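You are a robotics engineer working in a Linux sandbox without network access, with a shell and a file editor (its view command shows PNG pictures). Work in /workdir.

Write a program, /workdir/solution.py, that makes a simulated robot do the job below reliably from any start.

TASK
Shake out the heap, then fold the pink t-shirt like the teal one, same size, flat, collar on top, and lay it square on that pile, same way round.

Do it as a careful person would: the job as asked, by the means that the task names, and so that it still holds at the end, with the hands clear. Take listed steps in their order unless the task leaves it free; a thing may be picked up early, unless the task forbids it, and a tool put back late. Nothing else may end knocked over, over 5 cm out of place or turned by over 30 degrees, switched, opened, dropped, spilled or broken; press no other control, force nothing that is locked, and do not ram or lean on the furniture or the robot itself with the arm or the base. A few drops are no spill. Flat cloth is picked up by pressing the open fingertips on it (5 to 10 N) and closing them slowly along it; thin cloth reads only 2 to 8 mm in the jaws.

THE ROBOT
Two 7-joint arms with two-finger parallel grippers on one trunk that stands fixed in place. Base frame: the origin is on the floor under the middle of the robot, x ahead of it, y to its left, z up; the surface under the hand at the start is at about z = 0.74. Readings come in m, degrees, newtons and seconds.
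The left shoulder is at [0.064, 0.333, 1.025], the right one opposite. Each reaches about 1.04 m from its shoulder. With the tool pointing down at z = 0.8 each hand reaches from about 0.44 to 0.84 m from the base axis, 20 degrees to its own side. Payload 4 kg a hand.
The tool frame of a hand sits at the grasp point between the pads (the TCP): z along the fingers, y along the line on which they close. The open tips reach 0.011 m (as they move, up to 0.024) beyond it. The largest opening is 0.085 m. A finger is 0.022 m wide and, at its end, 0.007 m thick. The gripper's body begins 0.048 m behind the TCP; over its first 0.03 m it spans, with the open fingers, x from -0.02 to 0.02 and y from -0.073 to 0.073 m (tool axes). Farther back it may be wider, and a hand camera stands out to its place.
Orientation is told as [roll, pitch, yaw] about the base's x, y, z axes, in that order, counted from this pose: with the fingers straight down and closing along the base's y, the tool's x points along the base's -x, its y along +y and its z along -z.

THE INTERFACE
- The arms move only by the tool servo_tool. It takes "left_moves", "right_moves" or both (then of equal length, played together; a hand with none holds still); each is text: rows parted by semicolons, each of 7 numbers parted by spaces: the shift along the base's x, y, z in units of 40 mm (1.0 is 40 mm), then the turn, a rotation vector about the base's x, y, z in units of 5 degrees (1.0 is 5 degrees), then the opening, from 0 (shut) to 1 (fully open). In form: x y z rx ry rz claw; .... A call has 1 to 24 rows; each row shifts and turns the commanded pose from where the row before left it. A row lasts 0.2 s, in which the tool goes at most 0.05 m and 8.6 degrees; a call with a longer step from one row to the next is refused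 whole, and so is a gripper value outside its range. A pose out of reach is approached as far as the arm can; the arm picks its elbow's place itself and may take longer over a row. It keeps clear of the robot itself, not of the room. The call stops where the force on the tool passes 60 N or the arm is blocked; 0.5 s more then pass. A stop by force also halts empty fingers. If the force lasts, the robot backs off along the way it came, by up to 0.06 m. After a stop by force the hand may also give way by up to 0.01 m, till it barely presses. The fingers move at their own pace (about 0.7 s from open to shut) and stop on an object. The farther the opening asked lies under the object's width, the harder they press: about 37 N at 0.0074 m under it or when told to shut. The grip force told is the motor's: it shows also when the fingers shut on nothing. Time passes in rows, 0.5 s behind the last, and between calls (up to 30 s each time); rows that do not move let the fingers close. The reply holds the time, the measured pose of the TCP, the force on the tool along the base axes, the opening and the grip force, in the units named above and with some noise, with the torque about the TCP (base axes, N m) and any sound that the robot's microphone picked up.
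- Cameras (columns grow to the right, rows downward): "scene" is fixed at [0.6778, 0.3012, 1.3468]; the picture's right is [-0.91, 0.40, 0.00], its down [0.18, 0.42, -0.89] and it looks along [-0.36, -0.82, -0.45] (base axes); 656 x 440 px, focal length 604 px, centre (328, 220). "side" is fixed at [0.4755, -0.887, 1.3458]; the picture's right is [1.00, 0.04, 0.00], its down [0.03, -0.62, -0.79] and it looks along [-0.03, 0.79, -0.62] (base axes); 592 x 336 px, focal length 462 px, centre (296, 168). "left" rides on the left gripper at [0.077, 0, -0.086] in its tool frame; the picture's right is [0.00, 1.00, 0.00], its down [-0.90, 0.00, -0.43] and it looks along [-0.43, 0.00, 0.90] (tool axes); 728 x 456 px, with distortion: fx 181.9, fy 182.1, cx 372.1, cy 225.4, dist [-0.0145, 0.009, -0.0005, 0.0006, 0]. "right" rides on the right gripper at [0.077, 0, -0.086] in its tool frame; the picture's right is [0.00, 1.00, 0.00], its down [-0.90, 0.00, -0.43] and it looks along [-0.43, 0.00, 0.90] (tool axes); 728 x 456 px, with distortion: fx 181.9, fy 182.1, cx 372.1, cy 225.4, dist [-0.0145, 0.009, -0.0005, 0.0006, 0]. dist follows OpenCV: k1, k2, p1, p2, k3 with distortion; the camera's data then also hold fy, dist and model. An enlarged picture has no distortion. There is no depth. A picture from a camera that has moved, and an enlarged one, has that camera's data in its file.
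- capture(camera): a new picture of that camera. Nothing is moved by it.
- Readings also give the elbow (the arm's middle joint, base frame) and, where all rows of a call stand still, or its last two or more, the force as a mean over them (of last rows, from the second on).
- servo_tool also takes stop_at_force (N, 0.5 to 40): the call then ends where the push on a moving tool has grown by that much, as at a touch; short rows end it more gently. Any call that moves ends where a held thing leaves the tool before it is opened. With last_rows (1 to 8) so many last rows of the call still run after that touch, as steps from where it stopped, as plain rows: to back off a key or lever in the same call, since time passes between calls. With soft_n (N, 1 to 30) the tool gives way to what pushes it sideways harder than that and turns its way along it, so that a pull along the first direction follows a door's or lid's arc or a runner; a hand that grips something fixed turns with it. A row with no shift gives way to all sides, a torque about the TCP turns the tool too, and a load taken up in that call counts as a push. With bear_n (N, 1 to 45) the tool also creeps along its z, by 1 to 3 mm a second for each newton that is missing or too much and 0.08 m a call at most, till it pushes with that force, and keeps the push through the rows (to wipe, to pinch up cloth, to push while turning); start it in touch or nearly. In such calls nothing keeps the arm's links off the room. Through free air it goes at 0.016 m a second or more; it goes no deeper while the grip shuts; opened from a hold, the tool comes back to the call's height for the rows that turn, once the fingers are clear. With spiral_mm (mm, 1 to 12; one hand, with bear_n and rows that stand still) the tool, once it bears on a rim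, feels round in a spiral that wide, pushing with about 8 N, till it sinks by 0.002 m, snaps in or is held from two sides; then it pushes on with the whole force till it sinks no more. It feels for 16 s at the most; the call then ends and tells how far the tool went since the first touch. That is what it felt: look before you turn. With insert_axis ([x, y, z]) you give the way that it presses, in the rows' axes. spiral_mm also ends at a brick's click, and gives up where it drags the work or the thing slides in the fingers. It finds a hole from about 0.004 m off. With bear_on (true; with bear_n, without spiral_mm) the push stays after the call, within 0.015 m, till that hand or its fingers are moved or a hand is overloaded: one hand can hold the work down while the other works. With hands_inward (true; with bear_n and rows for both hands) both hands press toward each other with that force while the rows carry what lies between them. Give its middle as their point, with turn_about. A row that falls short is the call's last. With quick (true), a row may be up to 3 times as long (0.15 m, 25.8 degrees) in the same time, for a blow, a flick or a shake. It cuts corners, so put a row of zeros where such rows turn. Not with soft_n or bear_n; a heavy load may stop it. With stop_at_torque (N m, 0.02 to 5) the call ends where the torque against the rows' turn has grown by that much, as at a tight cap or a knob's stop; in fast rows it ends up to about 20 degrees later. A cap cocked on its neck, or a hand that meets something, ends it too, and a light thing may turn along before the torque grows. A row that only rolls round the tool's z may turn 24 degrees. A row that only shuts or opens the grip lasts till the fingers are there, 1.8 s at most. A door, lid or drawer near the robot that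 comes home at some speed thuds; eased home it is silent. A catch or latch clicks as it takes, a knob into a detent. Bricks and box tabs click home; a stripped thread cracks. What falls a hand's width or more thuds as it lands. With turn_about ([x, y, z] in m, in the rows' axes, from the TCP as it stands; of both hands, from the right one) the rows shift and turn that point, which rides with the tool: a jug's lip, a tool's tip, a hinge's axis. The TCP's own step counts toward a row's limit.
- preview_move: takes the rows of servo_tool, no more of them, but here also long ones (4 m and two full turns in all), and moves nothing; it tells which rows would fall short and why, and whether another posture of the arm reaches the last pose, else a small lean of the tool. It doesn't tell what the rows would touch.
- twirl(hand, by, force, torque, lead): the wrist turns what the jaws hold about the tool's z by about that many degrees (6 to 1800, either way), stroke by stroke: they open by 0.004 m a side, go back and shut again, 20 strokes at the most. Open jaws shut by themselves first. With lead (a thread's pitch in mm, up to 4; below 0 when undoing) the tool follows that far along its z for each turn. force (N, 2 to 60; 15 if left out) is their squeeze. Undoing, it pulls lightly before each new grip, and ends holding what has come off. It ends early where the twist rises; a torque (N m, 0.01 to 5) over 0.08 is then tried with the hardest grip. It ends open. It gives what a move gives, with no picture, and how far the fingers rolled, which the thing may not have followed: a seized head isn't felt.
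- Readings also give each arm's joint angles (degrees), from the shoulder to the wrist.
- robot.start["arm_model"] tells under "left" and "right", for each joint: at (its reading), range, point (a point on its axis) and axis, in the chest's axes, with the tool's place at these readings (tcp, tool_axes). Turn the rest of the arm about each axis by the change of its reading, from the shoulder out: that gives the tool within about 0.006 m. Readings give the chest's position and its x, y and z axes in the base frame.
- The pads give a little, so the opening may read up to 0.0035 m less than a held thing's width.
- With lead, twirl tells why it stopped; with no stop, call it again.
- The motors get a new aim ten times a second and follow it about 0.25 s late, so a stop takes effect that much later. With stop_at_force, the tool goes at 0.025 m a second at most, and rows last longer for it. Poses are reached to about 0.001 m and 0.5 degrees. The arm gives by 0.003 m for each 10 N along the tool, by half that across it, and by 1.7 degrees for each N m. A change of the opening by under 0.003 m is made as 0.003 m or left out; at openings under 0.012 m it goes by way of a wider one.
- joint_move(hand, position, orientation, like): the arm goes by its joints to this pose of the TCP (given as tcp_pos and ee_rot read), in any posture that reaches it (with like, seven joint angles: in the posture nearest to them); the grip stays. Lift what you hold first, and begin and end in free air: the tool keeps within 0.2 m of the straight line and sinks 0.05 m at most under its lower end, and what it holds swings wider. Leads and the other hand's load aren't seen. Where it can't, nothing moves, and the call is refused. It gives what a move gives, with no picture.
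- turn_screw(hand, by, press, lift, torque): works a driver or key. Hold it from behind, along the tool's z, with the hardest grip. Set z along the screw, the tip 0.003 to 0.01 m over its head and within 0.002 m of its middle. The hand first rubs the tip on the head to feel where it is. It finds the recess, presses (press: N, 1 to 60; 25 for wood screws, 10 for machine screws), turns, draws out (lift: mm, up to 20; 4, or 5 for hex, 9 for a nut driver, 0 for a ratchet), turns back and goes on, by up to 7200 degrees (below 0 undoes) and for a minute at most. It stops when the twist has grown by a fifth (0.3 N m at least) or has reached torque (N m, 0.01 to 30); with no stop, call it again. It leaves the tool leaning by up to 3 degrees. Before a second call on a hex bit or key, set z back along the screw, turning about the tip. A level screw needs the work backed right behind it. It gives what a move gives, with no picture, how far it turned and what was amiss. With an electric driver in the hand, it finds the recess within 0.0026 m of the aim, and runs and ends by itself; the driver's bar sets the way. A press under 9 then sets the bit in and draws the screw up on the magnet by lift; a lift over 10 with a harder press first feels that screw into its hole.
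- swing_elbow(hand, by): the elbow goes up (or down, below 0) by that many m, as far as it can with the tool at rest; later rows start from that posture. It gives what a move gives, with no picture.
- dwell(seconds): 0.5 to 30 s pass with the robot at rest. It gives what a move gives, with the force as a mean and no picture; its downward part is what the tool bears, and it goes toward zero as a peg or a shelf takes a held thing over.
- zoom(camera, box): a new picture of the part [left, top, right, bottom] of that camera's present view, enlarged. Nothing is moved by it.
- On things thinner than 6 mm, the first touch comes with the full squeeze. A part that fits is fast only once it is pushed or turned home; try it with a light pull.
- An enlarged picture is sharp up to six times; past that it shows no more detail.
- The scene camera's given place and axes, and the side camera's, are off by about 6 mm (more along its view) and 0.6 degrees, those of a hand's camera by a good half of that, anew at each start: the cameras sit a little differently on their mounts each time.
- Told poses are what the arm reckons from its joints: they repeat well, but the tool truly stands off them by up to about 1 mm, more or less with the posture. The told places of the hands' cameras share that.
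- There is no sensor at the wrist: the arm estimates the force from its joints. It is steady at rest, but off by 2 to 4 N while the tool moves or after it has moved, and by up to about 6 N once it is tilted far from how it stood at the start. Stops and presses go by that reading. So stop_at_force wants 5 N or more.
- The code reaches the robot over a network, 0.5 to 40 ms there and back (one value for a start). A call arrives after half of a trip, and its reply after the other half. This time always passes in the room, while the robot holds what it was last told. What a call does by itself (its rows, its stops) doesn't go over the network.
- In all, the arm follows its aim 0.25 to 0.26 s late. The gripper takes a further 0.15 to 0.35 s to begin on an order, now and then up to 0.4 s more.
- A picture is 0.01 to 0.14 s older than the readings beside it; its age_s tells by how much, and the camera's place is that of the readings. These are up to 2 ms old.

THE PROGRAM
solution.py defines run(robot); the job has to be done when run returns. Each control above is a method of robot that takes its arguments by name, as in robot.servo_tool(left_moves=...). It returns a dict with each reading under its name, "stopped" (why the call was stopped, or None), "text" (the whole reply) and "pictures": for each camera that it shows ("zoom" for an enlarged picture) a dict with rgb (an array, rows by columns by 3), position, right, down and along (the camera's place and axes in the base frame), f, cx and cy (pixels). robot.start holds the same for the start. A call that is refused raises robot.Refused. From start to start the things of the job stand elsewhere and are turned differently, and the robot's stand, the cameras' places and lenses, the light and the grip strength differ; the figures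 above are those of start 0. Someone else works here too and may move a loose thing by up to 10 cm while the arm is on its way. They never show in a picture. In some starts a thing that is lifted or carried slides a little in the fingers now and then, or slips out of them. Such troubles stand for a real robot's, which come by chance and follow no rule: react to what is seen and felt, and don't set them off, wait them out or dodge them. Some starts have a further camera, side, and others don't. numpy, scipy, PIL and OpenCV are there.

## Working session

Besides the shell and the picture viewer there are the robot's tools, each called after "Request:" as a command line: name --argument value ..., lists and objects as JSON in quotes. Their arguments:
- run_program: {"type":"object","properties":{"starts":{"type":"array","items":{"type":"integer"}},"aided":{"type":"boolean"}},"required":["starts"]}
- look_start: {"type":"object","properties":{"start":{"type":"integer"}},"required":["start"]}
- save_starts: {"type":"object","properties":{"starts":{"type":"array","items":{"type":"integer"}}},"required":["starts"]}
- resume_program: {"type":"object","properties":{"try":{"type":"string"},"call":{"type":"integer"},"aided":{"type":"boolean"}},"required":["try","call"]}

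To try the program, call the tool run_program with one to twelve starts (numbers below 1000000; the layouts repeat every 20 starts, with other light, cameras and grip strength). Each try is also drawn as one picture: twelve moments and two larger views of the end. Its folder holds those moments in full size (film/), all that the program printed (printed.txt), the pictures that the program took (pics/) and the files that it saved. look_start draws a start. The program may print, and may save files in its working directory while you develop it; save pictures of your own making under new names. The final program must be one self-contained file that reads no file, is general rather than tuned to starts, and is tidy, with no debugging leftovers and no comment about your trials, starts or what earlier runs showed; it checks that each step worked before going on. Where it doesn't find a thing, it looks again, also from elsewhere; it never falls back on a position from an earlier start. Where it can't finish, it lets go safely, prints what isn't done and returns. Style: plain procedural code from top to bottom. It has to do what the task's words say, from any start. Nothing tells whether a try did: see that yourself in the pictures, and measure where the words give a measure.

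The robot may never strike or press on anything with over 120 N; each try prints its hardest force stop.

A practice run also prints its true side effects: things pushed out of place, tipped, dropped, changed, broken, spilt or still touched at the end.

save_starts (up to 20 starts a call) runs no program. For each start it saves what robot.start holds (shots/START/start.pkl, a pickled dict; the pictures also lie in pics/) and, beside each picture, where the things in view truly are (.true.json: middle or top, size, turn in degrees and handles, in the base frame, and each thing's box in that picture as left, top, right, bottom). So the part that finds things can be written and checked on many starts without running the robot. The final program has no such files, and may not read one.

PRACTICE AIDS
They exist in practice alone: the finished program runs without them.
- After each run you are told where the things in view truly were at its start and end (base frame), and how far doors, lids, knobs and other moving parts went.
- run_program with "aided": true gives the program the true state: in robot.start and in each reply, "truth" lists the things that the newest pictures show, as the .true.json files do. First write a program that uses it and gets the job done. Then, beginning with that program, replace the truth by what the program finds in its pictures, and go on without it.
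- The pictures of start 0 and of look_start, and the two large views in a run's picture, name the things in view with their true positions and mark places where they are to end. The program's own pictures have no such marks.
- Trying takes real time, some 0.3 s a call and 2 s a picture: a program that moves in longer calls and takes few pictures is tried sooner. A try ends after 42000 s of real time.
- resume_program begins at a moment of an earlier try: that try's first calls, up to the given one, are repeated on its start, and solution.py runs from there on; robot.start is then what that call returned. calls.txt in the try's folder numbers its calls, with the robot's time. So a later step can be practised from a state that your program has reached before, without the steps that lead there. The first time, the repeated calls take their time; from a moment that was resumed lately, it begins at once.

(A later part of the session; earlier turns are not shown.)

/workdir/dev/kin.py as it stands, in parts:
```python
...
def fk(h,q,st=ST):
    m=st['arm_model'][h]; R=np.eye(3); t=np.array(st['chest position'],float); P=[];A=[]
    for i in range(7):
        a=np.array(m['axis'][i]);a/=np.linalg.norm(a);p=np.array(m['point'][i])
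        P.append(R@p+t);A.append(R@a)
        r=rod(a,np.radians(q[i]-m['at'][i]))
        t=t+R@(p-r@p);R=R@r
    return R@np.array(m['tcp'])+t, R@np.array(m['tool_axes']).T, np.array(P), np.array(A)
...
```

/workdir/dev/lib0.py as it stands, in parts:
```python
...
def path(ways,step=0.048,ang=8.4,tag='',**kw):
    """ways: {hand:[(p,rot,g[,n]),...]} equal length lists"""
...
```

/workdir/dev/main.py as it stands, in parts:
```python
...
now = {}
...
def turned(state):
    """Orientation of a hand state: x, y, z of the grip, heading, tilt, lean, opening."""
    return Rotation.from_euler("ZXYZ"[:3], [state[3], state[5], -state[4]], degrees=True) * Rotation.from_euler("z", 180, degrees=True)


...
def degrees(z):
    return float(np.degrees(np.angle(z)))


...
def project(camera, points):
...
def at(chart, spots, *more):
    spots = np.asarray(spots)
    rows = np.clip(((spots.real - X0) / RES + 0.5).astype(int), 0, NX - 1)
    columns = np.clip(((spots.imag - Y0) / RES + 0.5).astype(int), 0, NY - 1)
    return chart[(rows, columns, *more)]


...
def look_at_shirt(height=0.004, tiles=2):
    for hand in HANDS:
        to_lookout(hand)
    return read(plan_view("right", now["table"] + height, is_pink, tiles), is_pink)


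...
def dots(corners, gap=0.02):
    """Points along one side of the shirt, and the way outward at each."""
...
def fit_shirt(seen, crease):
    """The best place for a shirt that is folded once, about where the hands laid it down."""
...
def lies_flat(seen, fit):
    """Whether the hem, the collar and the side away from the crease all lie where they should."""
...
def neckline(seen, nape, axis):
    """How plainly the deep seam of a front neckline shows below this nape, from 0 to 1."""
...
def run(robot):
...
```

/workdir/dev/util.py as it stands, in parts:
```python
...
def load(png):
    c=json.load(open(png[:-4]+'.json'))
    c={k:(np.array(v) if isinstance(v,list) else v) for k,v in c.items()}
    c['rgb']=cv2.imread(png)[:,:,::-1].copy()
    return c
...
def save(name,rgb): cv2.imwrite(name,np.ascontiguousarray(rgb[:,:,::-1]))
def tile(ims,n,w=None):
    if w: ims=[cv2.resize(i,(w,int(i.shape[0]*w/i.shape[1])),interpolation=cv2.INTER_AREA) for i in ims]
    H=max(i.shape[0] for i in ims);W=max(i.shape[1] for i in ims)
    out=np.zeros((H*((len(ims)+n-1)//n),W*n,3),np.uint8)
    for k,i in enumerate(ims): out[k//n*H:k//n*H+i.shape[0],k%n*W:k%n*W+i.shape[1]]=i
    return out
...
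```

```bash
cd /workdir; sed -n 640,930p dev/main.py
```

```text
    move({"right": [aloft("right", start, length + 0.01, 30), aloft("right", end, 0.06, 10)]}, 0.1, tag="bundle")
    let_go({"right": -1j}, 0.9)
    return end


def stretch(span, longest):
    """Part the hands till the cloth between them is just taut."""
    while True:
        along = (here("left") - here("right")) / span
        pull = (np.array(now["right_ft_force"]) - now["left_ft_force"]) @ along / 2
        log("  span", span, "pull", pull)  #D
        if pull > 2.8 or span + 0.01 > longest:
            return span - np.clip((pull - 3) * 0.008, 0, 0.04)
        more = min(0.03, longest - span)
        move({"right": [way(here("right") - more * along)]}, tag="stretch")
        span += more


def abreast(x, y, span, height, heading, tilt):
    """Waypoints for both hands, the left one at x, y and the right one span to the right of it."""
    return [way([x, y - shift, now["table"] + height], heading, tilt, 0) for shift in (0, span)]


def together(*pairs):
    return dict(zip(HANDS, zip(*pairs)))


def spread_by_ends(length):
    """Take the lowest corner with the left hand, stretch the shirt and lay it away from the robot."""
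    foot = 0.46 + 1j * (now["edge"] - 0.11)
    move({"right": [aloft("right", foot, length, 60), aloft("right", foot + 0.07 - 0.2j, length - 0.22, 50)],
          "left": [way([0.5, -0.03, now["table"] + 0.36], -55, 55), way(xyz(foot - 0.04 + 0.12j, now["table"] + 0.25), -62, 28, 0, 0.8)]}, 0.09, tag="drag")
    mask = solid(is_pink(colours(picture("left"), np.dstack([GX, GY, np.full_like(GX, now["table"] + 0.004)]))))
    log("   pic", sorted(os.listdir("pics"))[-1], "tip", {k: v for k, v in truth().items() if k in ("own_corners", "neck", "lies_open")})  #D
    if not mask.any():
        raise Trouble("the low end is not in view")
    spots = GRID[mask]
    lead = (spots / unit(-0.3 + 1j)).real
    spot, inward = tip_hold(mask, spots[lead > lead.max() - 0.006].mean())
    log("  tip", spot, inward)  #D
    if abs(spot - foot) > 0.2 or not reaches("left", spot):
        raise Trouble("the low end did not come down on the table")
    pinch({"left": (spot, heading_along("left", spot, inward), 0)}, 0.5, over=0.02)
    snap("left", "tip held")  #D
    span, y = length - 0.11, now["edge"] - 0.02
    move(together([way([0.42, y, now["table"] + 0.3], -62, 25), way([0.48, y - span + 0.12, now["table"] + 0.56], -50, 55)],
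                  abreast(0.36, y, span, 0.6, -68, 55)), 0.11, tag="spread")
    check_hold(HANDS)
    span = stretch(span, min(length + 0.03, 0.8))
    ends = [0.67 + 1j * y]
    ends.append(next(e for e in ends[0] - 1j * span * np.exp(-1j * np.radians(np.arange(40))) if reaches("right", e + 0.02)))
    move(together(abreast(0.25, y, span, 0.52, -72, 50),
                  abreast(0.25, y, span, 0.47, -72, 50),
                  [aloft(h, e, 0.025, 30) for h, e in zip(HANDS, ends)]), 0.08, tag="lay")
    check_hold(HANDS)
    let_go({h: 1 for h in HANDS})
    return ends[0], unit(1j * (ends[0] - ends[1]))


def lay_by_side(holds_, x, exact):
    """Lift the shirt by two points of one side, swing it out and lay it down toward the robot."""
    (a, point_a), (b, point_b) = holds_["left"], holds_["right"]
    line = unit(b - a)
    pinch({h: (spot, degrees(line) if exact else heading_along(h, spot, line), 0) for h, (spot, _) in holds_.items()}, 0.45 if exact else 0.55)
    snap("left", "side held"); snap("right", "side held")  #D
    span = abs(b - a) - (0 if exact else 0.025)
    rim = (both_sides([HEM, SHOULDER, COLLAR]) - point_a) / unit(point_b - point_a)
    y = now["edge"] + max(rim.real.min(), -0.1)
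    move(together([way(xyz(s, now["table"] + 0.12)) for s in (a, a + span * line)], abreast(0.40, y, span, 0.62, -75, 55)), 0.11, tag="lift")
    check_hold(HANDS)
    if not exact:
        span = stretch(span, max(abs(b - a), abs(point_b - point_a)) + 0.02)
    move(together(abreast(0.31, y, span, 0.62, -70, 58), abreast(0.58, y, span, 0.58, -60, 60),
                  abreast(x / 2 + 0.58, y, span, 0.49, -55, 60), abreast(x / 2 + 0.43, y, span, 0.30, -65, 35),
                  abreast(x, y, span, 0.022, -85, 5)), 0.13, tag="swing")
    check_hold(HANDS)
    let_go({h: -1 for h in HANDS})
    return x + 1j * y, 1 + 0j


def shake_out():
    """Work the heap open till the shirt lies flat, front up. Returns the view of it and its place."""
    crease, avoid, hangs = None, [], 0
    for attempt in range(30):
        try:
            now["crease"] = crease  #D
            seen = look_at_shirt(0.004 if crease else 0.015, 2 if crease else 1)
            if crease:
                fit = fit_shirt(seen, crease)
                log("  fit", fit)  #D
                if fit["score"] > 1.0:
                    front = neckline(seen, fit["origin"] + fit["axis"] * NAPE, fit["axis"])
                    log("  front", front)  #D
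                    if lies_flat(seen, fit) and front > 0.6 and crease[1].real > 0:
                        return seen, fit
                    pair = side_holds(seen, fit)
                    if pair:
                        keep("side", seen, fit, [p[0] for p in pair.values()]); late(7000)  #D
                        crease = None
                        crease = lay_by_side(pair, 0.25, False)
                        continue
                avoid = [(spot, 0.5) for spot in now["ends"]] if "ends" in now else []
            move({"left": [way([0.52, -0.04, now["table"] + 0.44], -62, 75)]}, 0.12, tag="watch")
            if attempt == 0 and variant(0, 1):
                spot = GRID[seen["mask"]].mean()
                keep("heap", seen, None, [spot])  #D
                move({"right": [aloft("right", spot, 0.18, 0), way(xyz(spot, now["table"] + 0.035), grip=0.8)]}, 0.06, tag="heap")
                shut(["right"])
            else:
                spot, inward = best_tip(seen, avoid)
                keep("tip", seen, fit if crease else None, [spot]); late(5200)  #D
                pinch({"right": (spot, heading_along("right", spot, inward), 0)}, 0.55, over=0.1)
            crease = None
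            length = hang_up(0.72 if attempt == 0 else 0.86)
            hangs += 1
            log("  length", length)  #D
            if length < (0.68 if hangs < 3 else 0.62):
                avoid = [(lay_bundle(length), 2.0)]
            else:
                crease = spread_by_ends(length)
                now["ends"] = [complex(*here(h)[:2]) for h in HANDS]
        except Trouble as trouble:
            print("Starting this step again:", trouble)
            log("TROUBLE", trouble)  #D
            crease, avoid = None, []
            put_down()
    raise Trouble("the shirt would not lie flat")


def put_down():
    """Lower whatever is held to the table beside the pile, and let go."""
    for hand in HANDS:
        if now["aim"][hand][6] == 0 and not holds(hand):
            move({hand: [way(here(hand) + [0, 0, 0.05 if here(hand)[2] < 1.1 else 0], grip=0.8)]}, tag="empty")
    full = [h for h in HANDS if now["aim"][h][6] == 0]
    if full:
        spots = {"left": 0.42 + 1j * (now["edge"] - 0.08), "right": 0.5 + 1j * (now["edge"] - 0.5)}
        move({h: [way(here(h) + [0, 0, 0.1 if here(h)[2] < 1.0 else 0]), aloft(h, spots[h], 0.08, 15)] for h in full}, 0.08, tag="put down")
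        let_go({h: 0 for h in full}, 0.9)
    for hand in HANDS:
        if here(hand)[2] < now["table"] + 0.15:
            move({hand: [way(here(hand) + [0, 0, 0.15], grip=0.8)]}, 0.1, tag="clear")


# ---------------------------------------------------------------- folding

def fold_side(seen, fit):
    """Lift the shirt by the line of the first fold and lay it face down, with that side on top."""
    side, half = open_side(fit), now["pile"]["width"] / 2
    pair = []
    for point, inward in ((1j * half, 1), (top_edge(half), -1)):
        point = sided(point, side)
        spot = fit["origin"] + fit["axis"] * point
        line = spot + inward * fit["axis"] * np.arange(-0.03, 0.03, 0.001)
        spot = line[np.argmax(at(seen["depth"], line) > 0)]
        pair.append((spot + 0.014 * inward * fit["axis"], point + 0.014 * inward))
    pair.sort(key=lambda hold: -hold[0].imag)
    keep("fold_side", seen, fit, [p[0] for p in pair])  #D
    return lay_by_side(dict(zip(HANDS, pair)), 0.41, True), pair[0][1].real > 0.3


def near_edge(seen, guess):
    """The two ends of the straight edge that lies along the guessed crease: left, right."""
    spots = GRID[seen["mask"] & (abs(beside(GRID, guess)) < 0.07)]
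    low, high = np.percentile(spots.imag, [1, 99])
    columns = np.arange(low + 0.04, high - 0.04, 0.01)
    front = np.array([spots.real[abs(spots.imag - y) < 0.004].min() for y in columns])
    slant = np.polyfit(columns, front, 1)
    keep_ = abs(front - np.polyval(slant, columns)) <= np.percentile(abs(front - np.polyval(slant, columns)), 70)
    slant = np.polyfit(columns[keep_], front[keep_], 1)
    inward = unit(1 - 1j * slant[0])
    local = (spots - slant[1]) / inward
    strip = local.imag[(local.real > 0.008) & (local.real < 0.035)]
    return [slant[1] + inward * 1j * v for v in (strip.max(), strip.min())], inward


def fold_in_half(crease, collar_left):
    """Carry the right end of the folded edge over to its left end."""
    seen = look_at_shirt()
    (left, right), inward = near_edge(seen, crease)
    along = unit(left - right)
    shoulder = top_edge(now["pile"]["width"] / 2).real
    overlap = variant(0.015, 0.028, by=2)
    start = right + 0.016 * along + 0.016 * inward
    end = left + (-overlap if collar_left else overlap) * along - 0.016 * along + 0.016 * inward
    keep("half", seen, None, [left, right, start, end]); log("  edge", left, right, abs(left - right), shoulder)  #D
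    pinch({"right": (start, degrees(inward) - 10, 0)}, 0.45)
    snap("right", "end held")  #D
    radius = abs(end - start) / 2
    arc = [way(xyz(start + (end - start) * (1 - np.cos(a)) / 2, now["table"] + 0.025 + 0.72 * radius * np.sin(a)), degrees(inward) - 10, 0, lean)
           for a, lean in zip(np.radians([25, 55, 90, 125, 155, 180]), (0, 0, 0, 0, 0, 0))]
    move({"right": arc}, 0.06, tag="carry")
    check_hold(["right"])
    let_go({"right": along}, 0.45)
    return (left, inward), overlap


def lay_on_pile(crease, collar_left, overlap):
    """Lift the half-folded shirt by its folded edge and lay it on the pile, the loose side tucked under."""
    seen = look_at_shirt(0.008)
    find_pile()
    (left, right), inward = near_edge(seen, crease)
    along = unit(left - right)
    shoulder = crease[0] + (0 if collar_left else overlap) * along
    spots = {"left": shoulder - (overlap + 0.02) * along, "right": right + 0.02 * along}
    spots = {h: s + inward * (0.012 - beside(s, (left, inward))) for h, s in spots.items()}
    keep("lift", seen, None, [left, right, *spots.values()])  #D
    heading = degrees(along)
    pinch({"left": (spots["left"], heading - 12, 0), "right": (spots["right"], heading, 0)}, variant(0.5, 0.65, by=4))
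    snap("left", "edge held"); snap("right", "edge held")  #D
    span = abs(spots["left"] - spots["right"]) + 0.003
    pile, table, top = now["pile"], now["table"], now["top"]
    axis, width = pile["axis"], pile["width"]
    across = axis * (-1j if collar_left else 1j)
    length = abs(shoulder - right) + COLLAR.real - top_edge(width / 2).real
    middle = pile["middle"] + axis * (0.02 + span / 2 - length / 2)
    log("  package", length, span, "collar left", collar_left)  #D

    def hold(centre, direction, height, leans, tilts):
        return [way(xyz(centre + k * span / 2 * direction, height), degrees(direction), t, l)
                for k, t, l in zip((1, -1), tilts, leans)]

    centre = np.mean(list(spots.values()))
    loose = SLEEVE.imag - width / 2
    high = table + width + loose + 0.07
    swung = unit(along + axis)
    move(together(hold(centre + 0.05 * inward, along, table + 0.15, (0, 0), (-10, 0)),
                  hold(centre + 0.08 * inward, along, high, (-30, -30), (-35, 0)),
                  hold(centre + 0.02 * inward, along, high - 0.03, (-30, -30), (-35, 0)),
                  hold(centre + 0.09 * inward, along, high, (-30, -30), (-35, 0)),
                  hold((centre + middle) / 2 + 0.04, swung, high, (-50, -10), (10, 20))), 0.1, tag="lift")
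    check_hold(HANDS)
    bend = variant(0.0, 0.015, by=1)
    final = -25 * (1 if not collar_left else -0.4)
    move(together(hold(middle + across * (loose - width / 2), axis, top + width + loose + 0.005, (-40, 25), (50, 20)),
                  hold(middle + across * (loose - width / 2), axis, top + width + loose, (-40, 25), (50, 20))), 0.08, tag="over pile")
    snap("scene", "over pile")  #D
    move(together(hold(middle - across * (width / 2 + bend), axis, top + width + 0.005, (-30, 15), (30, 0)),
                  hold(middle - across * (width / 2 + bend), axis, top + width, (-30, 15), (30, 0))), tag="flap")
    snap("scene", "flap")  #D
    move(together(hold(middle + across * (width / 2 - 0.012), axis, top + 0.028, (final, final / 2), (0, 0))), tag="panel")
    snap("scene", "panel"); snap("left", "panel")  #D
    check_hold(HANDS)
    let_go({h: across for h in HANDS}, 0.45)


def check_result():
    for hand in HANDS:
        to_lookout(hand)
    seen = read(plan_view("left", now["top"] + 0.012, is_pink, 2), is_pink)
    middle, axis, length, width = rectangle(seen["mask"])
    pile = now["pile"]
    keep("result", seen); log("  result", (middle - pile["middle"]) / pile["axis"], degrees(axis / pile["axis"]), length, width, seen["mask"].sum() * RES ** 2 / length / width)  #D
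    print("result", np.round((middle - pile["middle"]) / pile["axis"], 3), round(degrees(axis / pile["axis"])), round(length, 3), round(width, 3))  #D


def prepare(robot):
    now.update(robot.start, robot=robot, table=0.74, top=0.78)
    now.update(t0=time.time(), last=time.time(), sim=now["time"], kept=0, id=int(os.path.basename(os.getcwd()).split("start")[-1].split("_")[0]))  #D
    chest = np.array(now["chest position"]), np.array(now["chest axes"])
    now["shoulder"] = {h: chest[0] + np.array(now["arm_model"][h]["point"][1]) @ chest[1] for h in HANDS}
    now["aim"] = {h: np.array([0, 0, 0, 0, 0, 0, 1.0]) for h in HANDS}
    for hand in HANDS:
        resume(hand)
        to_lookout(hand)
    find_pile()
    felt = feel_height("right", 0.42 - 0.85j, now["table"]), feel_height("left", now["pile"]["middle"] - 0.05, now["top"])
    now["top"] = 0.779  #D
    to_lookout("left")
    find_pile()


def run(robot):
    try:  #D
        prepare(robot)
        seen, fit = shake_out()
        crease, collar_left = fold_side(seen, fit)
        crease, overlap = fold_in_half(crease, collar_left)
        lay_on_pile(crease, collar_left, overlap)
        check_result()
    except Exception:  #D
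        print(traceback.format_exc()[-400:]); log(traceback.format_exc())  #D
        try: put_down(); keep("end", look_at_shirt())  #D
        except Exception: pass  #D
```

```bash
cd /workdir; cat dev/mock0.py dev/kin.py dev/util.py dev/draw.py
```

```text
import sys,os,pickle,numpy as np,cv2,importlib.util
from scipy.spatial.transform import Rotation as Rot
sys.path.insert(0,'/workdir/dev')
import kin
class Mock:
    class Refused(Exception): pass
    def __init__(s,k=0):
        s.start=pickle.load(open(f'/workdir/shots/{k}/start.pkl','rb'))
        s.tr=[{'name':'pink t-shirt','centre':[.56,-.43,.78],'own_corners':[[.55,-.8,.74],[.25,-1.1,.74],[.25,-.28,.74],[.8,-.85,.74]],'neck':[.6,-.5,.74],'lies_open':.5},{'name':'folded teal t-shirt','centre':[.55,-.03,.77],'yaw':-89}]
        if k%2: s.tr[0]['own_corners']=[[.25,-.28,.74],[.55,-.6,.74],[.8,-.55,.74],[.25,-1.1,.74]]
        s.start['truth']=s.tr
        s.p={h:np.array(s.start[h+'_tcp_pos']) for h in('left','right')}; s.R={h:Rot.identity() for h in s.p}; s.q={h:np.array(s.start[h+'_joint angles']) for h in s.p}; s.g={h:1 for h in s.p}; s.t=0; s.n=0
    def rep(s):
        r={'stopped':None,'text':'','time':s.t,'truth':s.tr,'pictures':{}}
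        for h in s.p:
            r.update({h+'_tcp_pos':s.p[h].round(4).tolist(),h+'_ee_rot':s.R[h].as_euler('xyz',degrees=True).round(2).tolist(),h+'_ft_force':[0,0,0],h+'_grip_width':max(.004,s.g[h]*.085),h+'_gripper_force':0,h+'_joint angles':s.q[h].tolist()})
        return r
    def solve(s,h):
        q,e=kin.ik(h,s.p[h],s.R[h].as_matrix()@kin.R0,s.q[h]); dq=np.abs(q-s.q[h]).max(); s.q[h]=q
        w=np.linalg.norm(kin.fk(h,q)[2][5]-kin.fk(h,q)[2][1])
        if e>2e-3 or w<0.38: print('IK',h,round(e,3),'w',round(w,2),s.p[h],q.round())
        return dq
    def joint_move(s,hand,position,orientation,like=None):
        s.p[hand]=np.array(position); s.R[hand]=Rot.from_euler('xyz',orientation,degrees=True)
        if like: s.q[hand]=np.array(like)
        s.solve(hand); return s.rep()
    def servo_tool(s,left_moves=None,right_moves=None,quick=False,**kw):
        M={h:np.array([[float(v) for v in r.split()] for r in m.split(';')]) for h,m in(('left',left_moves),('right',right_moves)) if m}
        for i in range(len(next(iter(M.values())))):
            dq=0
            for h,m in M.items():
                assert len(m)<=24 and np.linalg.norm(m[i,:3])*.04<=(.15 if quick else .05) and np.linalg.norm(m[i,3:6])*5<=(25.8 if quick else 8.6) and 0<=m[i,6]<=1
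                s.p[h]=s.p[h]+m[i,:3]*.04; s.R[h]=Rot.from_rotvec(m[i,3:6]*5,degrees=True)*s.R[h]; s.g[h]=m[i,6]; dq=max(dq,s.solve(h))
                if s.p[h][0]>0.6 and s.p[h][2]>1.3: print('SHELF',h,s.p[h])
            s.t+=max(.2,dq/50)
        s.t+=.5
        return s.rep()
    def dwell(s,seconds): s.t+=seconds+.5; return s.rep()
    def capture(s,camera):
        c=dict(s.start['pictures'][camera])
        if camera in s.p:
            R=s.R[camera].as_matrix()@kin.R0
            c.update(position=s.p[camera]+R@[.077,0,-.086],right=R@[0,1,0],down=R@[-.9027,0,-.4303],along=R@[-.4303,0,.9027])
        import lib1
        im=np.full_like(c['rgb'],180)
        P=np.array([[.45,-.75,.745],[.5,-.8,.745],[.55,-.75,.745],[.55,-.4,.745],[.48,-.35,.745],[.45,-.4,.745]])
        uv=lib1.project(c,P)
        if np.isfinite(uv).all(): cv2.fillPoly(im,[uv.astype(np.int32)],(190,100,105))
        c['rgb']=im; s.n+=1; open(f'pics/{s.n:03d}_{camera}.png','w')
        r=s.rep(); r['pictures']={camera:c}; return r
    def zoom(s,camera,box):
        r=s.capture(camera); r['pictures']={'zoom':r['pictures'][camera]}; return r
if __name__=='__main__':
    k=int(sys.argv[1]); d=f'/tmp/mock/x_start{k}'; os.system(f'rm -rf {d}; mkdir -p {d}/pics'); os.chdir(d)
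    sp=importlib.util.spec_from_file_location('solution','/workdir/solution.py'); m=importlib.util.module_from_spec(sp); sp.loader.exec_module(m)
    r=Mock(k); m.run(r); print('T',r.t)
import numpy as np, pickle
from scipy.spatial.transform import Rotation as Rot
R0=np.diag([-1.,1.,-1.])
ST=pickle.load(open('/workdir/shots/0/start.pkl','rb'))
def E(e): return Rot.from_euler('xyz',e,degrees=True).as_matrix()@R0
def rod(a,t):
    K=np.array([[0,-a[2],a[1]],[a[2],0,-a[0]],[-a[1],a[0],0]])
    return np.eye(3)+np.sin(t)*K+(1-np.cos(t))*K@K
def fk(h,q,st=ST):
    m=st['arm_model'][h]; R=np.eye(3); t=np.array(st['chest position'],float); P=[];A=[]
    for i in range(7):
        a=np.array(m['axis'][i]);a/=np.linalg.norm(a);p=np.array(m['point'][i])
        P.append(R@p+t);A.append(R@a)
        r=rod(a,np.radians(q[i]-m['at'][i]))
        t=t+R@(p-r@p);R=R@r
    return R@np.array(m['tcp'])+t, R@np.array(m['tool_axes']).T, np.array(P), np.array(A)
def ik(h,p,R,q0,st=ST,n=100):
    q=np.array(q0,float); rg=np.array(st['arm_model'][h]['range'])
    for _ in range(n):
        t,r,P,A=fk(h,q,st)
        e=np.r_[p-t,0.3*Rot.from_matrix(R@r.T).as_rotvec()]
        if np.linalg.norm(e)<2e-4 and _>3: break
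        J=np.r_[np.cross(A,t-P).T,0.3*A.T]
        dq=np.degrees(J.T@np.linalg.solve(J@J.T+1e-3*np.eye(6),e))
        if _<3:
            z=np.zeros(7); z[2]=-0.1*q[2]; dq+=z-np.linalg.pinv(J)@J@z
        dq*=min(1,15/np.abs(dq).max())
        q=np.clip(q+dq,rg[:,0]+3,rg[:,1]-3)
    return q,np.linalg.norm(e)
if __name__=='__main__':
    np.set_printoptions(precision=3,suppress=True)
    print(fk('right',[13.6, -18.8, 27.1, 82.4, -11.4, 46.7, -160.0])[:3])
    print(fk('left',[154.2, -90.7, 24.2, 104.1, 70.9, 92.6, 175.5])[:3])
    print(E([-0.6, -60.2, -84.6]))
    for e,p in [([0,60,90],[0.45,0.1,1.15]),([0,90,90],[0.45,0.1,1.15]),([0,90,120],[0.35,0.1,1.2]),([0,70,110],[0.35,0.1,1.3])]:
        q,err=ik('left',np.array(p),E(e),[51.9, 24.1, 4.5, 76.2, -1.9, 79.7, 0]); print(e,p,q,err,fk('left',q)[2][[3,5]])
import numpy as np, cv2, json, pickle, glob
def load(png):
    c=json.load(open(png[:-4]+'.json'))
    c={k:(np.array(v) if isinstance(v,list) else v) for k,v in c.items()}
    c['rgb']=cv2.imread(png)[:,:,::-1].copy()
    return c
def project(c,P):
    P=np.asarray(P,float); d=P-np.asarray(c['position'])
    z=d@np.asarray(c['along']); z=np.where(z>1e-3,z,np.nan)
    x=d@np.asarray(c['right'])/z; y=d@np.asarray(c['down'])/z
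    if 'dist' in c and c['dist'] is not None:
        k1,k2,p1,p2,k3=c['dist']; r2=x*x+y*y; r2=np.where(r2>7,np.nan,r2)
        s=1+k1*r2+k2*r2*r2+k3*r2**3
        x,y=x*s+2*p1*x*y+p2*(r2+2*x*x), y*s+p1*(r2+2*y*y)+2*p2*x*y
    return np.stack([c['f']*x+c['cx'],c.get('fy',c['f'])*y+c['cy']],-1)
def ortho(c,z,x0=0.1,x1=1.0,y0=-1.5,y1=0.5,res=0.002):
    xs=np.arange(x1,x0,-res); ys=np.arange(y1,y0,-res)
    X,Y=np.meshgrid(xs,ys,indexing='ij')
    uv=np.nan_to_num(project(c,np.stack([X,Y,np.full_like(X,z)],-1)),nan=-9).astype(np.float32)
    return cv2.remap(c['rgb'],uv[...,0],uv[...,1],cv2.INTER_LINEAR)
def grid(im,x1=1.0,y1=0.5,res=0.002,step=0.1):
    im=im.copy()
    for x in np.arange(np.floor(x1/step)*step,x1-im.shape[0]*res,-step):
        r=int(round((x1-x)/res)); cv2.line(im,(0,r),(8,r),(255,255,0),1); cv2.putText(im,f'{x:.1f}',(10,r+4),0,0.35,(255,255,0),1)
    for y in np.arange(np.floor(y1/step)*step,y1-im.shape[1]*res,-step):
        r=int(round((y1-y)/res)); cv2.line(im,(r,0),(r,8),(255,255,0),1); cv2.putText(im,f'{y:.1f}',(r-12,20),0,0.35,(255,255,0),1)
    return im
def save(name,rgb): cv2.imwrite(name,np.ascontiguousarray(rgb[:,:,::-1]))
def tile(ims,n,w=None):
    if w: ims=[cv2.resize(i,(w,int(i.shape[0]*w/i.shape[1])),interpolation=cv2.INTER_AREA) for i in ims]
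    H=max(i.shape[0] for i in ims);W=max(i.shape[1] for i in ims)
    out=np.zeros((H*((len(ims)+n-1)//n),W*n,3),np.uint8)
    for k,i in enumerate(ims): out[k//n*H:k//n*H+i.shape[0],k%n*W:k%n*W+i.shape[1]]=i
    return out
import re,ast,os
def pics(run):
    out=[]
    for l in open(run+'/log.txt'):
        m=re.match(r"\s+pic (\S+) (.*?) ?(\{.*\})?\s*$",l)
        if m: out.append((run+'/pics/'+m[1],m[2].strip(),ast.literal_eval(m[3]) if m[3] else None))
    return out
def marks(im,t,x1,y1,res):
    if not t: return im
    for p,n in zip(t['own_corners']+[t['neck']],['H1','H2','S1','S2','N']):
        c=(int((y1-p[1])/res),int((x1-p[0])/res)); cv2.circle(im,c,2,(0,0,255),-1); cv2.putText(im,n,(c[0]+3,c[1]-3),0,0.38,(0,0,160),1)
    return im
def label(im,s):
    im=im.copy(); cv2.putText(im,s,(3,im.shape[0]-5),0,0.45,(255,255,255),1); return im
import sys,pickle,glob; sys.path.insert(0,'/workdir/dev')
import util,numpy as np,cv2
import main as M
def px(p): return (int(round((p.imag-M.Y0)/M.RES)),int(round((p.real-M.X0)/M.RES)))
def show(a,x0=0.12,x1=0.86,y0=-1.15,y1=-0.1):
    return np.ascontiguousarray(a[int((x0-M.X0)/M.RES):int((x1-M.X0)/M.RES),int((y0-M.Y0)/M.RES):int((y1-M.Y0)/M.RES)][::-1,::-1])
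def draw(view,fit=None,spots=(),text='',tr=None,box=()):
    im=np.clip(view,0,255).astype(np.uint8).copy()
    if fit:
        q=M.both_sides(M.dots(M.OUTLINE,0.012)[0]); z=M.on_table(fit,q)[0]; over=M.beside(fit['origin']+fit['axis']*q,fit['fold'])<0
        for p,o in zip(z,over): cv2.circle(im,px(p),1,(0,160,0) if o else (0,0,255),-1)
    for p in spots: cv2.circle(im,px(p),5,(255,255,0),1)
    if tr and 'own_corners' in tr:
        for p,c in zip(tr['own_corners']+[tr['neck']],[(0,0,0),(0,0,0),(255,255,255),(255,255,255),(0,255,255)]): cv2.drawMarker(im,px(complex(*p[:2])),c,cv2.MARKER_CROSS,7)
    im=show(im,*box)
    for i,s in enumerate(text.split('\n')): cv2.putText(im,s,(3,14+16*i),0,0.48,(0,0,0),1)
    return im
def kept(f):
    return (cv2.imread(f)[...,::-1].astype(np.float32),)+pickle.load(open(f[:-4]+'.pkl','rb'))
def setup():
    M.now.update(table=0.74,top=0.779,shoulder={'left':np.array([0.064,0.333,1.025]),'right':np.array([0.064,-0.333,1.025])})
def sheet(runs,n=5,w=None,skip=('pile',),only=None):
    ims=[]
    for r in runs:
        for f in sorted(glob.glob(r+'/v*.png')):
            tag=f.split('/v')[-1][:-4]
            if any(s in tag for s in skip) or (only and not any(s in tag for s in only)): continue
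            v,fit,spots,tr,cr=kept(f)
            ims.append(draw(v,fit,spots,r.split('start')[-1]+' '+tag+(f" {fit['score']:.2f}" if fit else '')+(f" open {tr.get('lies_open')}" if tr else ''),tr,(0.12,0.86,-0.75,0.3) if 'result' in tag else ()))
    util.save('/workdir/view/a.png',util.tile(ims,n,w))
if __name__=='__main__': sheet(sys.argv[2:],int(sys.argv[1]),380)
```

View /workdir/start0/pics/000_scene.png

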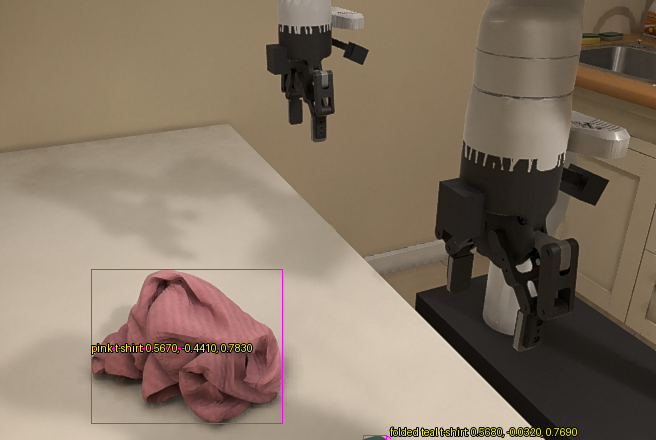

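```bash
cd /workdir; which gcc cc g++ clang tcc; python3 -c "import numba" 2>&1 | tail -1
cat > dev/mock.py <<'EOF'
"""Offline stand-in: arm kinematics, a crude one-layer cloth and a splat renderer."""
import sys,os,pickle,numpy as np,cv2,importlib.util,time
from scipy.spatial.transform import Rotation as Rot
from scipy.spatial import cKDTree
from scipy.ndimage import map_coordinates, distance_transform_edt
sys.path.insert(0,'/workdir/dev')
import kin,json,glob
import main as M
S=0.022
class Cloth:
    def __init__(s,pile):
        s.pile=pile
        v,u=np.meshgrid(np.arange(0,0.70,S),np.arange(-17,18)*S,indexing='ij'); z=v+1j*u
        s.inside=M.at(M.WHOLE,z+M.SHEET)>-0.012; s.idx=np.cumsum(s.inside).reshape(z.shape)-1
        s.near=distance_transform_edt(~s.inside,return_indices=True)[1]; s.z=z
        s.uv=z[s.inside]; n=len(s.uv); s.sets=[]
        for (a,b),k in (((1,0),1),((0,1),1),((1,1),.15),((1,-1),.15),((2,0),.02),((0,2),.02)):
            I,J=np.nonzero(s.inside); ok=(I+a<z.shape[0])&(J+b<z.shape[1])&(J+b>=0); I,J=I[ok],J[ok]; ok=s.inside[I+a,J+b]; I,J=I[ok],J[ok]
            for par in (0,1):
                m=((I//a if a else J//b)%2)==par
                s.sets.append((s.idx[I[m],J[m]],s.idx[I[m]+a,J[m]+b],S*np.hypot(a,b),k))
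        s.x=np.zeros((n,3)); s.v=np.zeros((n,3)); s.stamp=np.zeros(n); s.t=0; s.held={}
        v,u=np.meshgrid(np.arange(0,0.68,0.0014),np.arange(-.37,.37,0.0014),indexing='ij'); d=v+1j*u; dep=M.at(M.WHOLE,d+M.SHEET); s.d=d[dep>0]; dep=dep[dep>0]
        sh=1+0.035*np.cos(2*np.pi*s.d.imag/0.0127); sh*=1-0.15*np.exp(-((s.d.real-0.015)/0.0015)**2); sh*=1-0.3*(dep<0.002)
        s.shade=[sh*(1-0.2*np.exp(-((0.657-k+8*s.d.imag**2*(k>.05)-s.d.real)/0.002)**2)*(abs(s.d.imag)<0.09)) for k in (0.075,0.022)]
    def floor(s,x):
        l=(x[:,0]+1j*x[:,1]-s.pile[0])/s.pile[1]
        return 0.742+0.039*np.clip(np.minimum(.186-abs(l.real),.143-abs(l.imag))/0.01+0.5,0,1)
    def step(s,dt,pins):
        s.t+=dt; s.v[:,2]-=9.8*dt; s.v*=1-2.5*dt; p=s.x+s.v*dt; w=np.ones(len(p))
        for i,q in pins: p[i]=q; w[i]=0
        fl=s.floor(s.x); lam=np.zeros(len(p)); ft=np.zeros((len(p),2))
        for it in range(3):
            for a,b,L,k in s.sets:
                d=p[b]-p[a]; l=np.sqrt((d*d).sum(1))+1e-9; c=(l-L)/l*k*np.where(l<L,0.3,1)/(w[a]+w[b]+1e-9); d*=c[:,None]
                p[a]+=d*w[a,None]; p[b]-=d*w[b,None]
            pen=np.maximum(fl-p[:,2],0)*w; p[:,2]+=np.minimum(pen,0.003); lam+=np.minimum(pen,9.8*dt*dt*3)
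            want=ft+(s.x-p)[:,:2]; l=np.linalg.norm(want,axis=1)+1e-12; new=want*np.minimum(1,0.7*lam/l)[:,None]; p[:,:2]+=(new-ft)*w[:,None]; ft=new
        s.v=(p-s.x)/dt; s.x=p; s.stamp=np.where(p[:,2]>fl+0.012,s.t,s.stamp)
    def dense(s):
        G=s.x[s.idx[tuple(s.near)]]; ij=[s.d.real/S,s.d.imag/S+17]
        du=np.gradient(G,axis=0),np.gradient(G,axis=1); N=np.cross(*du); N/=np.linalg.norm(N,axis=2,keepdims=True)+1e-9
        f=lambda A:map_coordinates(A,ij,order=1,mode='nearest')
        return np.stack([f(G[...,k]) for k in range(3)],1),np.stack([f(N[...,k]) for k in range(3)],1),f(s.stamp[s.idx[tuple(s.near)]])
def segdist(a,b,c,d):
    t=np.linspace(0,1,12)[:,None]; return np.linalg.norm((a+t*(b-a))[:,None]-(c+t*(d-c)),axis=2).min()
class Mock:
    class Refused(Exception): pass
    def __init__(s,k,mode):
        s.start=pickle.load(open(f'/workdir/shots/{k}/start.pkl','rb')); s.st=dict(s.start)
        for f in glob.glob(f'/workdir/shots/{k}/pics/*.true.json'):
            t=json.load(open(f)); t=t['things'] if isinstance(t,dict) else t
            for x in t:
                if 'teal' in x['name']: pile=(complex(*x['centre'][:2]),np.exp(1j*np.radians(x['yaw']+90)))
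        print('pile',pile); s.c=c=Cloth(pile); rng=np.random.default_rng(k)
        if mode=='heap': z=0.56-0.43j+(c.uv-.34)*np.exp(6j*rng.random())*.3; c.x=np.c_[z.real,z.imag,0.78+0.03*np.sin(c.uv.real*30)*np.cos(c.uv.imag*25)]
        else:
            ax=1j if 'L' in mode else -1j; z=0.44-0.60j+(c.uv-.34)*ax; over=z.real<0.25; z=np.where(over,0.5-z.real+1j*z.imag,z); c.x=np.c_[z.real,z.imag,np.full(len(z),.742)]; c.stamp=-1.*over
        for _ in range(150): c.step(0.005,[])
        s.p={h:np.array(s.start[h+'_tcp_pos']) for h in('left','right')}; s.R={h:Rot.identity() for h in s.p}; s.q={h:np.array(s.start[h+'_joint angles']) for h in s.p}; s.g={h:1 for h in s.p}; s.t=0; s.n=0; s.film=[]; s.F=0; s.awake=0
    def rep(s,stopped=None):
        r={'stopped':stopped,'text':'','time':s.t,'truth':[],'pictures':{}}; F={h:np.zeros(3) for h in s.p}
        if len(s.c.held)==2:
            a,b=[s.c.uv[s.c.held[h][0]] for h in s.p]; d=s.p['left']-s.p['right']; d=s.tip('left')-s.tip('right'); e=max(0,np.linalg.norm(d)-abs(a.mean()-b.mean()))*120; F['right']=d/np.linalg.norm(d)*e; F['left']=-F['right']
        for h in s.p:
            r.update({h+'_tcp_pos':s.p[h].round(4),h+'_ee_rot':s.R[h].as_euler('xyz',degrees=True).round(2).tolist(),h+'_ft_force':F[h].round(1),h+'_grip_width':.005 if h in s.c.held else s.g[h]*.085,h+'_gripper_force':0,h+'_joint angles':s.q[h].tolist()})
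        return r
    def tip(s,h): return s.p[h]+s.R[h].apply([0,0,-0.02])
    def solve(s,h):
        R=s.R[h].as_matrix()@kin.R0; q=s.q[h].astype(float).copy(); rg=np.array(s.st['arm_model'][h]['range'])
        for _ in range(60):
            t,r,P,A=kin.fk(h,q,s.st); e=np.r_[s.p[h]-t,0.3*Rot.from_matrix(R@r.T).as_rotvec()]
            if np.linalg.norm(e)<3e-4: break
            J=np.r_[np.cross(A,t-P).T,0.3*A.T]; dq=np.degrees(J.T@np.linalg.solve(J@J.T+1e-3*np.eye(6),e)); q=np.clip(q+dq*min(1,5/abs(dq).max()),rg[:,0]+2,rg[:,1]-2)
        dq=abs(q-s.q[h]).max(); s.q[h]=q
        if np.linalg.norm(e)>2e-3 or (np.minimum(q-rg[:,0],rg[:,1]-q)<2.5).any(): s.warn(f'IK {h} {np.linalg.norm(e):.3f} {s.p[h].round(2)} {q.round()}')
        return dq
    def warn(s,m):
        if m[:7] not in s.warned: print(f'  t={s.t:.0f}',m); M_log('   WARN',m)
        s.warned.add(m[:7])
    def links(s,h):
        t,r,P,A=kin.fk(h,s.q[h],s.st); cam=t+r@[.077,0,-.086]
        return [(P[1],P[3],.055),(P[3],P[5],.05),(P[5],t-r[:,2]*.09,.045),(t-r[:,2]*.07-r[:,1]*.04,t-r[:,2]*.07+r[:,1]*.04,.025),(cam,cam,.02),(t-r[:,2]*.05,t,.02)]
    def joint_move(s,hand,position,orientation,like=None):
        s.warned=set(); s.p[hand]=np.array(position); s.R[hand]=Rot.from_euler('xyz',orientation,degrees=True)
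        if like: s.q[hand]=np.array(like)
        s.solve(hand); s.t+=2; return s.rep()
    def sim(s,T,old):
        c=s.c
        if not c.held and s.awake<=0: return
        s.awake=0.6 if c.held else s.awake-T; n=int(T/0.004)
        for k in range(n):
            f=(k+1)/n; c.step(0.004,[(i,(1-f)*(old[h][0]+old[h][1].apply(o))+f*(s.p[h]+s.R[h].apply(o))) for h,(i,o) in c.held.items()])
    def servo_tool(s,left_moves=None,right_moves=None,quick=False,stop_at_force=None,**kw):
        s.warned=set(); Ms={h:np.array([[float(v) for v in r.split()] for r in m.split(';')]) for h,m in(('left',left_moves),('right',right_moves)) if m}; c=s.c
        for i in range(len(next(iter(Ms.values())))):
            dq=0; old={h:(s.p[h],s.R[h]) for h in s.p}
            for h,m in Ms.items():
                assert len(m)<=24 and np.linalg.norm(m[i,:3])*.04<=(.15 if quick else .05) and np.linalg.norm(m[i,3:6])*5<=(25.8 if quick else 8.6) and 0<=m[i,6]<=1
                if m[i,6]==0 and s.g[h]>0:
                    tp=s.tip(h); l=s.R[h].inv().apply(c.x-tp); k=np.nonzero((abs(l[:,0])<0.016)&(abs(l[:,1])<s.g[h]*.0425)&(abs(l[:,2])<0.05))[0]
                    if len(k): c.held[h]=(k,l[k]*[1,.3,.3]+[0,0,-.02]-l[k].mean(0)*[0,0,.3])
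                elif m[i,6]>0: c.held.pop(h,None)
                s.p[h]=s.p[h]+m[i,:3]*.04; s.R[h]=Rot.from_rotvec(m[i,3:6]*5,degrees=True)*s.R[h]; s.g[h]=m[i,6]; dq=max(dq,s.solve(h))
                if stop_at_force and s.p[h][2]-0.024<c.floor(s.p[h][None])[0]-0.003: return s.rep('force')
            L={h:s.links(h) for h in s.p}; gap=min(segdist(a[0],a[1],b[0],b[1])-a[2]-b[2] for a in L['left'] for b in L['right'])
            if gap<0.035: s.warn(f'GAP {gap:.3f} {s.p["left"].round(2)} {s.p["right"].round(2)}')
            for h in Ms:
                for a,b,r in L[h]:
                    for q in (a,b,(a+b)/2):
                        if q[0]+r>0.655 and q[2]+r>1.41: s.warn(f'SHELF {h} {q.round(2)}')
                        if q[0]>0.19 and r!=.02 and q[2]-r<c.floor(q[None])[0]: s.warn(f'LOW {h} {q.round(3)}')
            T=max(.2,dq/60); s.t+=T; s.sim(T,old)
            if c.held and i%4==3: s.shot()
        s.t+=.5; s.sim(.5,{h:(s.p[h],s.R[h]) for h in s.p})
        if s.awake>0: s.shot()
        return s.rep()
    def shot(s):
        if s.n<int(os.environ.get('FROM',0)): return
        e=np.array([1.15,0.15,1.45]); a=np.array([.5,-.35,.9])-e; a/=np.linalg.norm(a); r=np.cross(a,[0,0,1]); r/=np.linalg.norm(r)
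        im=s.render(dict(position=e,along=a,right=r,down=np.cross(a,r),f=200,cx=130,cy=100),(200,260),True); cv2.putText(im,f'{s.t:.0f}',(2,12),0,.4,(0,0,0)); s.film.append(im)
    def render(s,c,shape,arms=False):
        k=min(1,330/c['f']); c=dict(c); c.update({n:c[n]*k for n in('f','fy','cx','cy') if n in c}); H,W=int(shape[0]*k),int(shape[1]*k)
        im=np.full((H,W,3),170,np.uint8); m,ax=s.c.pile; rim=M.dots(list(m+ax*np.array([.186+.143j,.186-.143j,-.186-.143j,-.186+.143j,.186+.143j])))[0]
        uv=M.project(c,np.c_[rim.real,rim.imag,np.full(len(rim),.779)]); uv=uv[(uv!=-9).all(1)]
        if len(uv)>2: cv2.fillPoly(im,[np.round(np.clip(uv,-3e3,3e3)*16).astype(np.int32)],(50,110,115),shift=4)
        P,N,st=s.c.dense(); uv=np.round(M.project(c,P)).astype(int); front=((c['position']-P)*N).sum(1)>0
        col=(np.where(front,*s.c.shade)*(0.6+0.4*abs(N[:,2])))[:,None]*np.where((front|(not arms))[:,None],[190,100,105],[120,100,190])
        o=np.argsort(np.round(P[:,2]/0.01)*1e3+st); o=o[((uv[o]>=0)&(uv[o]<[W,H])).all(1)]; im[uv[o,1],uv[o,0]]=col[o]
        if arms:
            for h in s.p:
                for a,b,r in s.links(h): cv2.line(im,*[tuple(int(v) for v in M.project(c,q)) for q in(a,b)],(30,30,30),1)
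        return cv2.resize(im,shape[::-1]) if k<1 else im
    def dwell(s,seconds): s.t+=seconds+.5; s.sim(.5,{h:(s.p[h],s.R[h]) for h in s.p}); return s.rep()
    def cam(s,camera):
        c=dict(s.start['pictures'][camera])
        if camera in s.p:
            R=s.R[camera].as_matrix()@kin.R0
            c.update(position=s.p[camera]+R@[.077,0,-.086],right=R@[0,1,0],down=R@[-.9027,0,-.4303],along=R@[-.4303,0,.9027])
        return c
    def out(s,c,name):
        c['rgb']=s.render(c,c['rgb'].shape[:2]); s.n+=1; cv2.imwrite(f'pics/{s.n:03d}_{name}.png',c['rgb'][...,::-1]); r=s.rep(); r['pictures']={name:c}; return r
    def capture(s,camera): return s.out(s.cam(camera),camera)
    def zoom(s,camera,box):
        c=s.cam(camera); k=min(728/(box[2]-box[0]),456/(box[3]-box[1])); c.pop('fy',None); c['dist']=None
        c.update(f=c['f']*k,cx=(c['cx']-box[0])*k,cy=(c['cy']-box[1])*k,rgb=np.zeros((int((box[3]-box[1])*k),int((box[2]-box[0])*k),3))); return s.out(c,'zoom')
M_log=M.log
if __name__=='__main__':
    k=int(sys.argv[1]); mode=sys.argv[2]; d=f'/tmp/mock/{mode}_start{k}'; os.system(f'rm -rf {d}; mkdir -p {d}/pics'); os.chdir(d)
    r=Mock(k,mode)
    if mode!='heap':
        def shake():
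            M.now['crease']=(0.25-0.3j,1+0j); seen=M.look_at_shirt(); fit=M.fit_shirt(seen,M.now['crease']); print(fit['score'],M.lies_flat(seen,fit),M.neckline(seen,fit['origin']+fit['axis']*M.NAPE,fit['axis'])); return seen,fit
        M.shake_out=shake
    t=time.time(); M.run(r); print('T',r.t,'real',time.time()-t)
    import util; f=r.film[-int(os.environ.get('LAST',48)):]; util.save(f'{d}/film.png',util.tile(f,8))
EOF
sed -i 's/"ZXYZ"\[:3\]/"ZXY"/' dev/main.py
(timeout 570 python3 dev/mock.py 0 flatL > /tmp/m0.txt 2>&1 &  timeout 570 python3 dev/mock.py 1 flatR > /tmp/m1.txt 2>&1; wait); cat /tmp/m0.txt /tmp/m1.txt
```

```text
ModuleNotFoundError: No module named 'numba'
pile ((0.568-0.032j), np.complex128(0.9998476951563913+0.01745240643728351j))
2.637952662417675 True 0.9375
  t=30 SHELF right [ 0.65 -0.82  1.39]
  t=66 SHELF left [ 0.64 -0.02  1.39]
  t=71 GAP 0.032 [ 0.67 -0.16  0.83] [ 0.41 -0.17  0.83]
  t=71 GAP 0.032 [ 0.67 -0.16  0.83] [ 0.41 -0.17  0.83]
result (-0.011-0.013j) -1 0.332 0.284
T 79.16797528267041 real 54.32662606239319
pile ((0.497-0.03j), np.complex128(0.9902680687415704-0.13917310096006544j))
2.6528467121313595 True 1.0
  t=30 SHELF right [ 0.65 -0.8   1.39]
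  t=69 GAP 0.035 [ 0.54 -0.19  1.09] [ 0.35 -0.18  1.09]
  t=70 GAP 0.035 [ 0.54 -0.16  1.05] [ 0.36 -0.14  1.06]
result (0.01+0.009j) 2 0.342 0.283
T 80.0295112585037 real 56.27385711669922which: no gcc in (/usr/local/sbin:/usr/local/bin:/usr/sbin:/usr/bin:/sbin:/bin)
which: no cc in (/usr/local/sbin:/usr/local/bin:/usr/sbin:/usr/bin:/sbin:/bin)
which: no g++ in (/usr/local/sbin:/usr/local/bin:/usr/sbin:/usr/bin:/sbin:/bin)
which: no clang in (/usr/local/sbin:/usr/local/bin:/usr/sbin:/usr/bin:/sbin:/bin)
which: no tcc in (/usr/local/sbin:/usr/local/bin:/usr/sbin:/usr/bin:/sbin:/bin)
```

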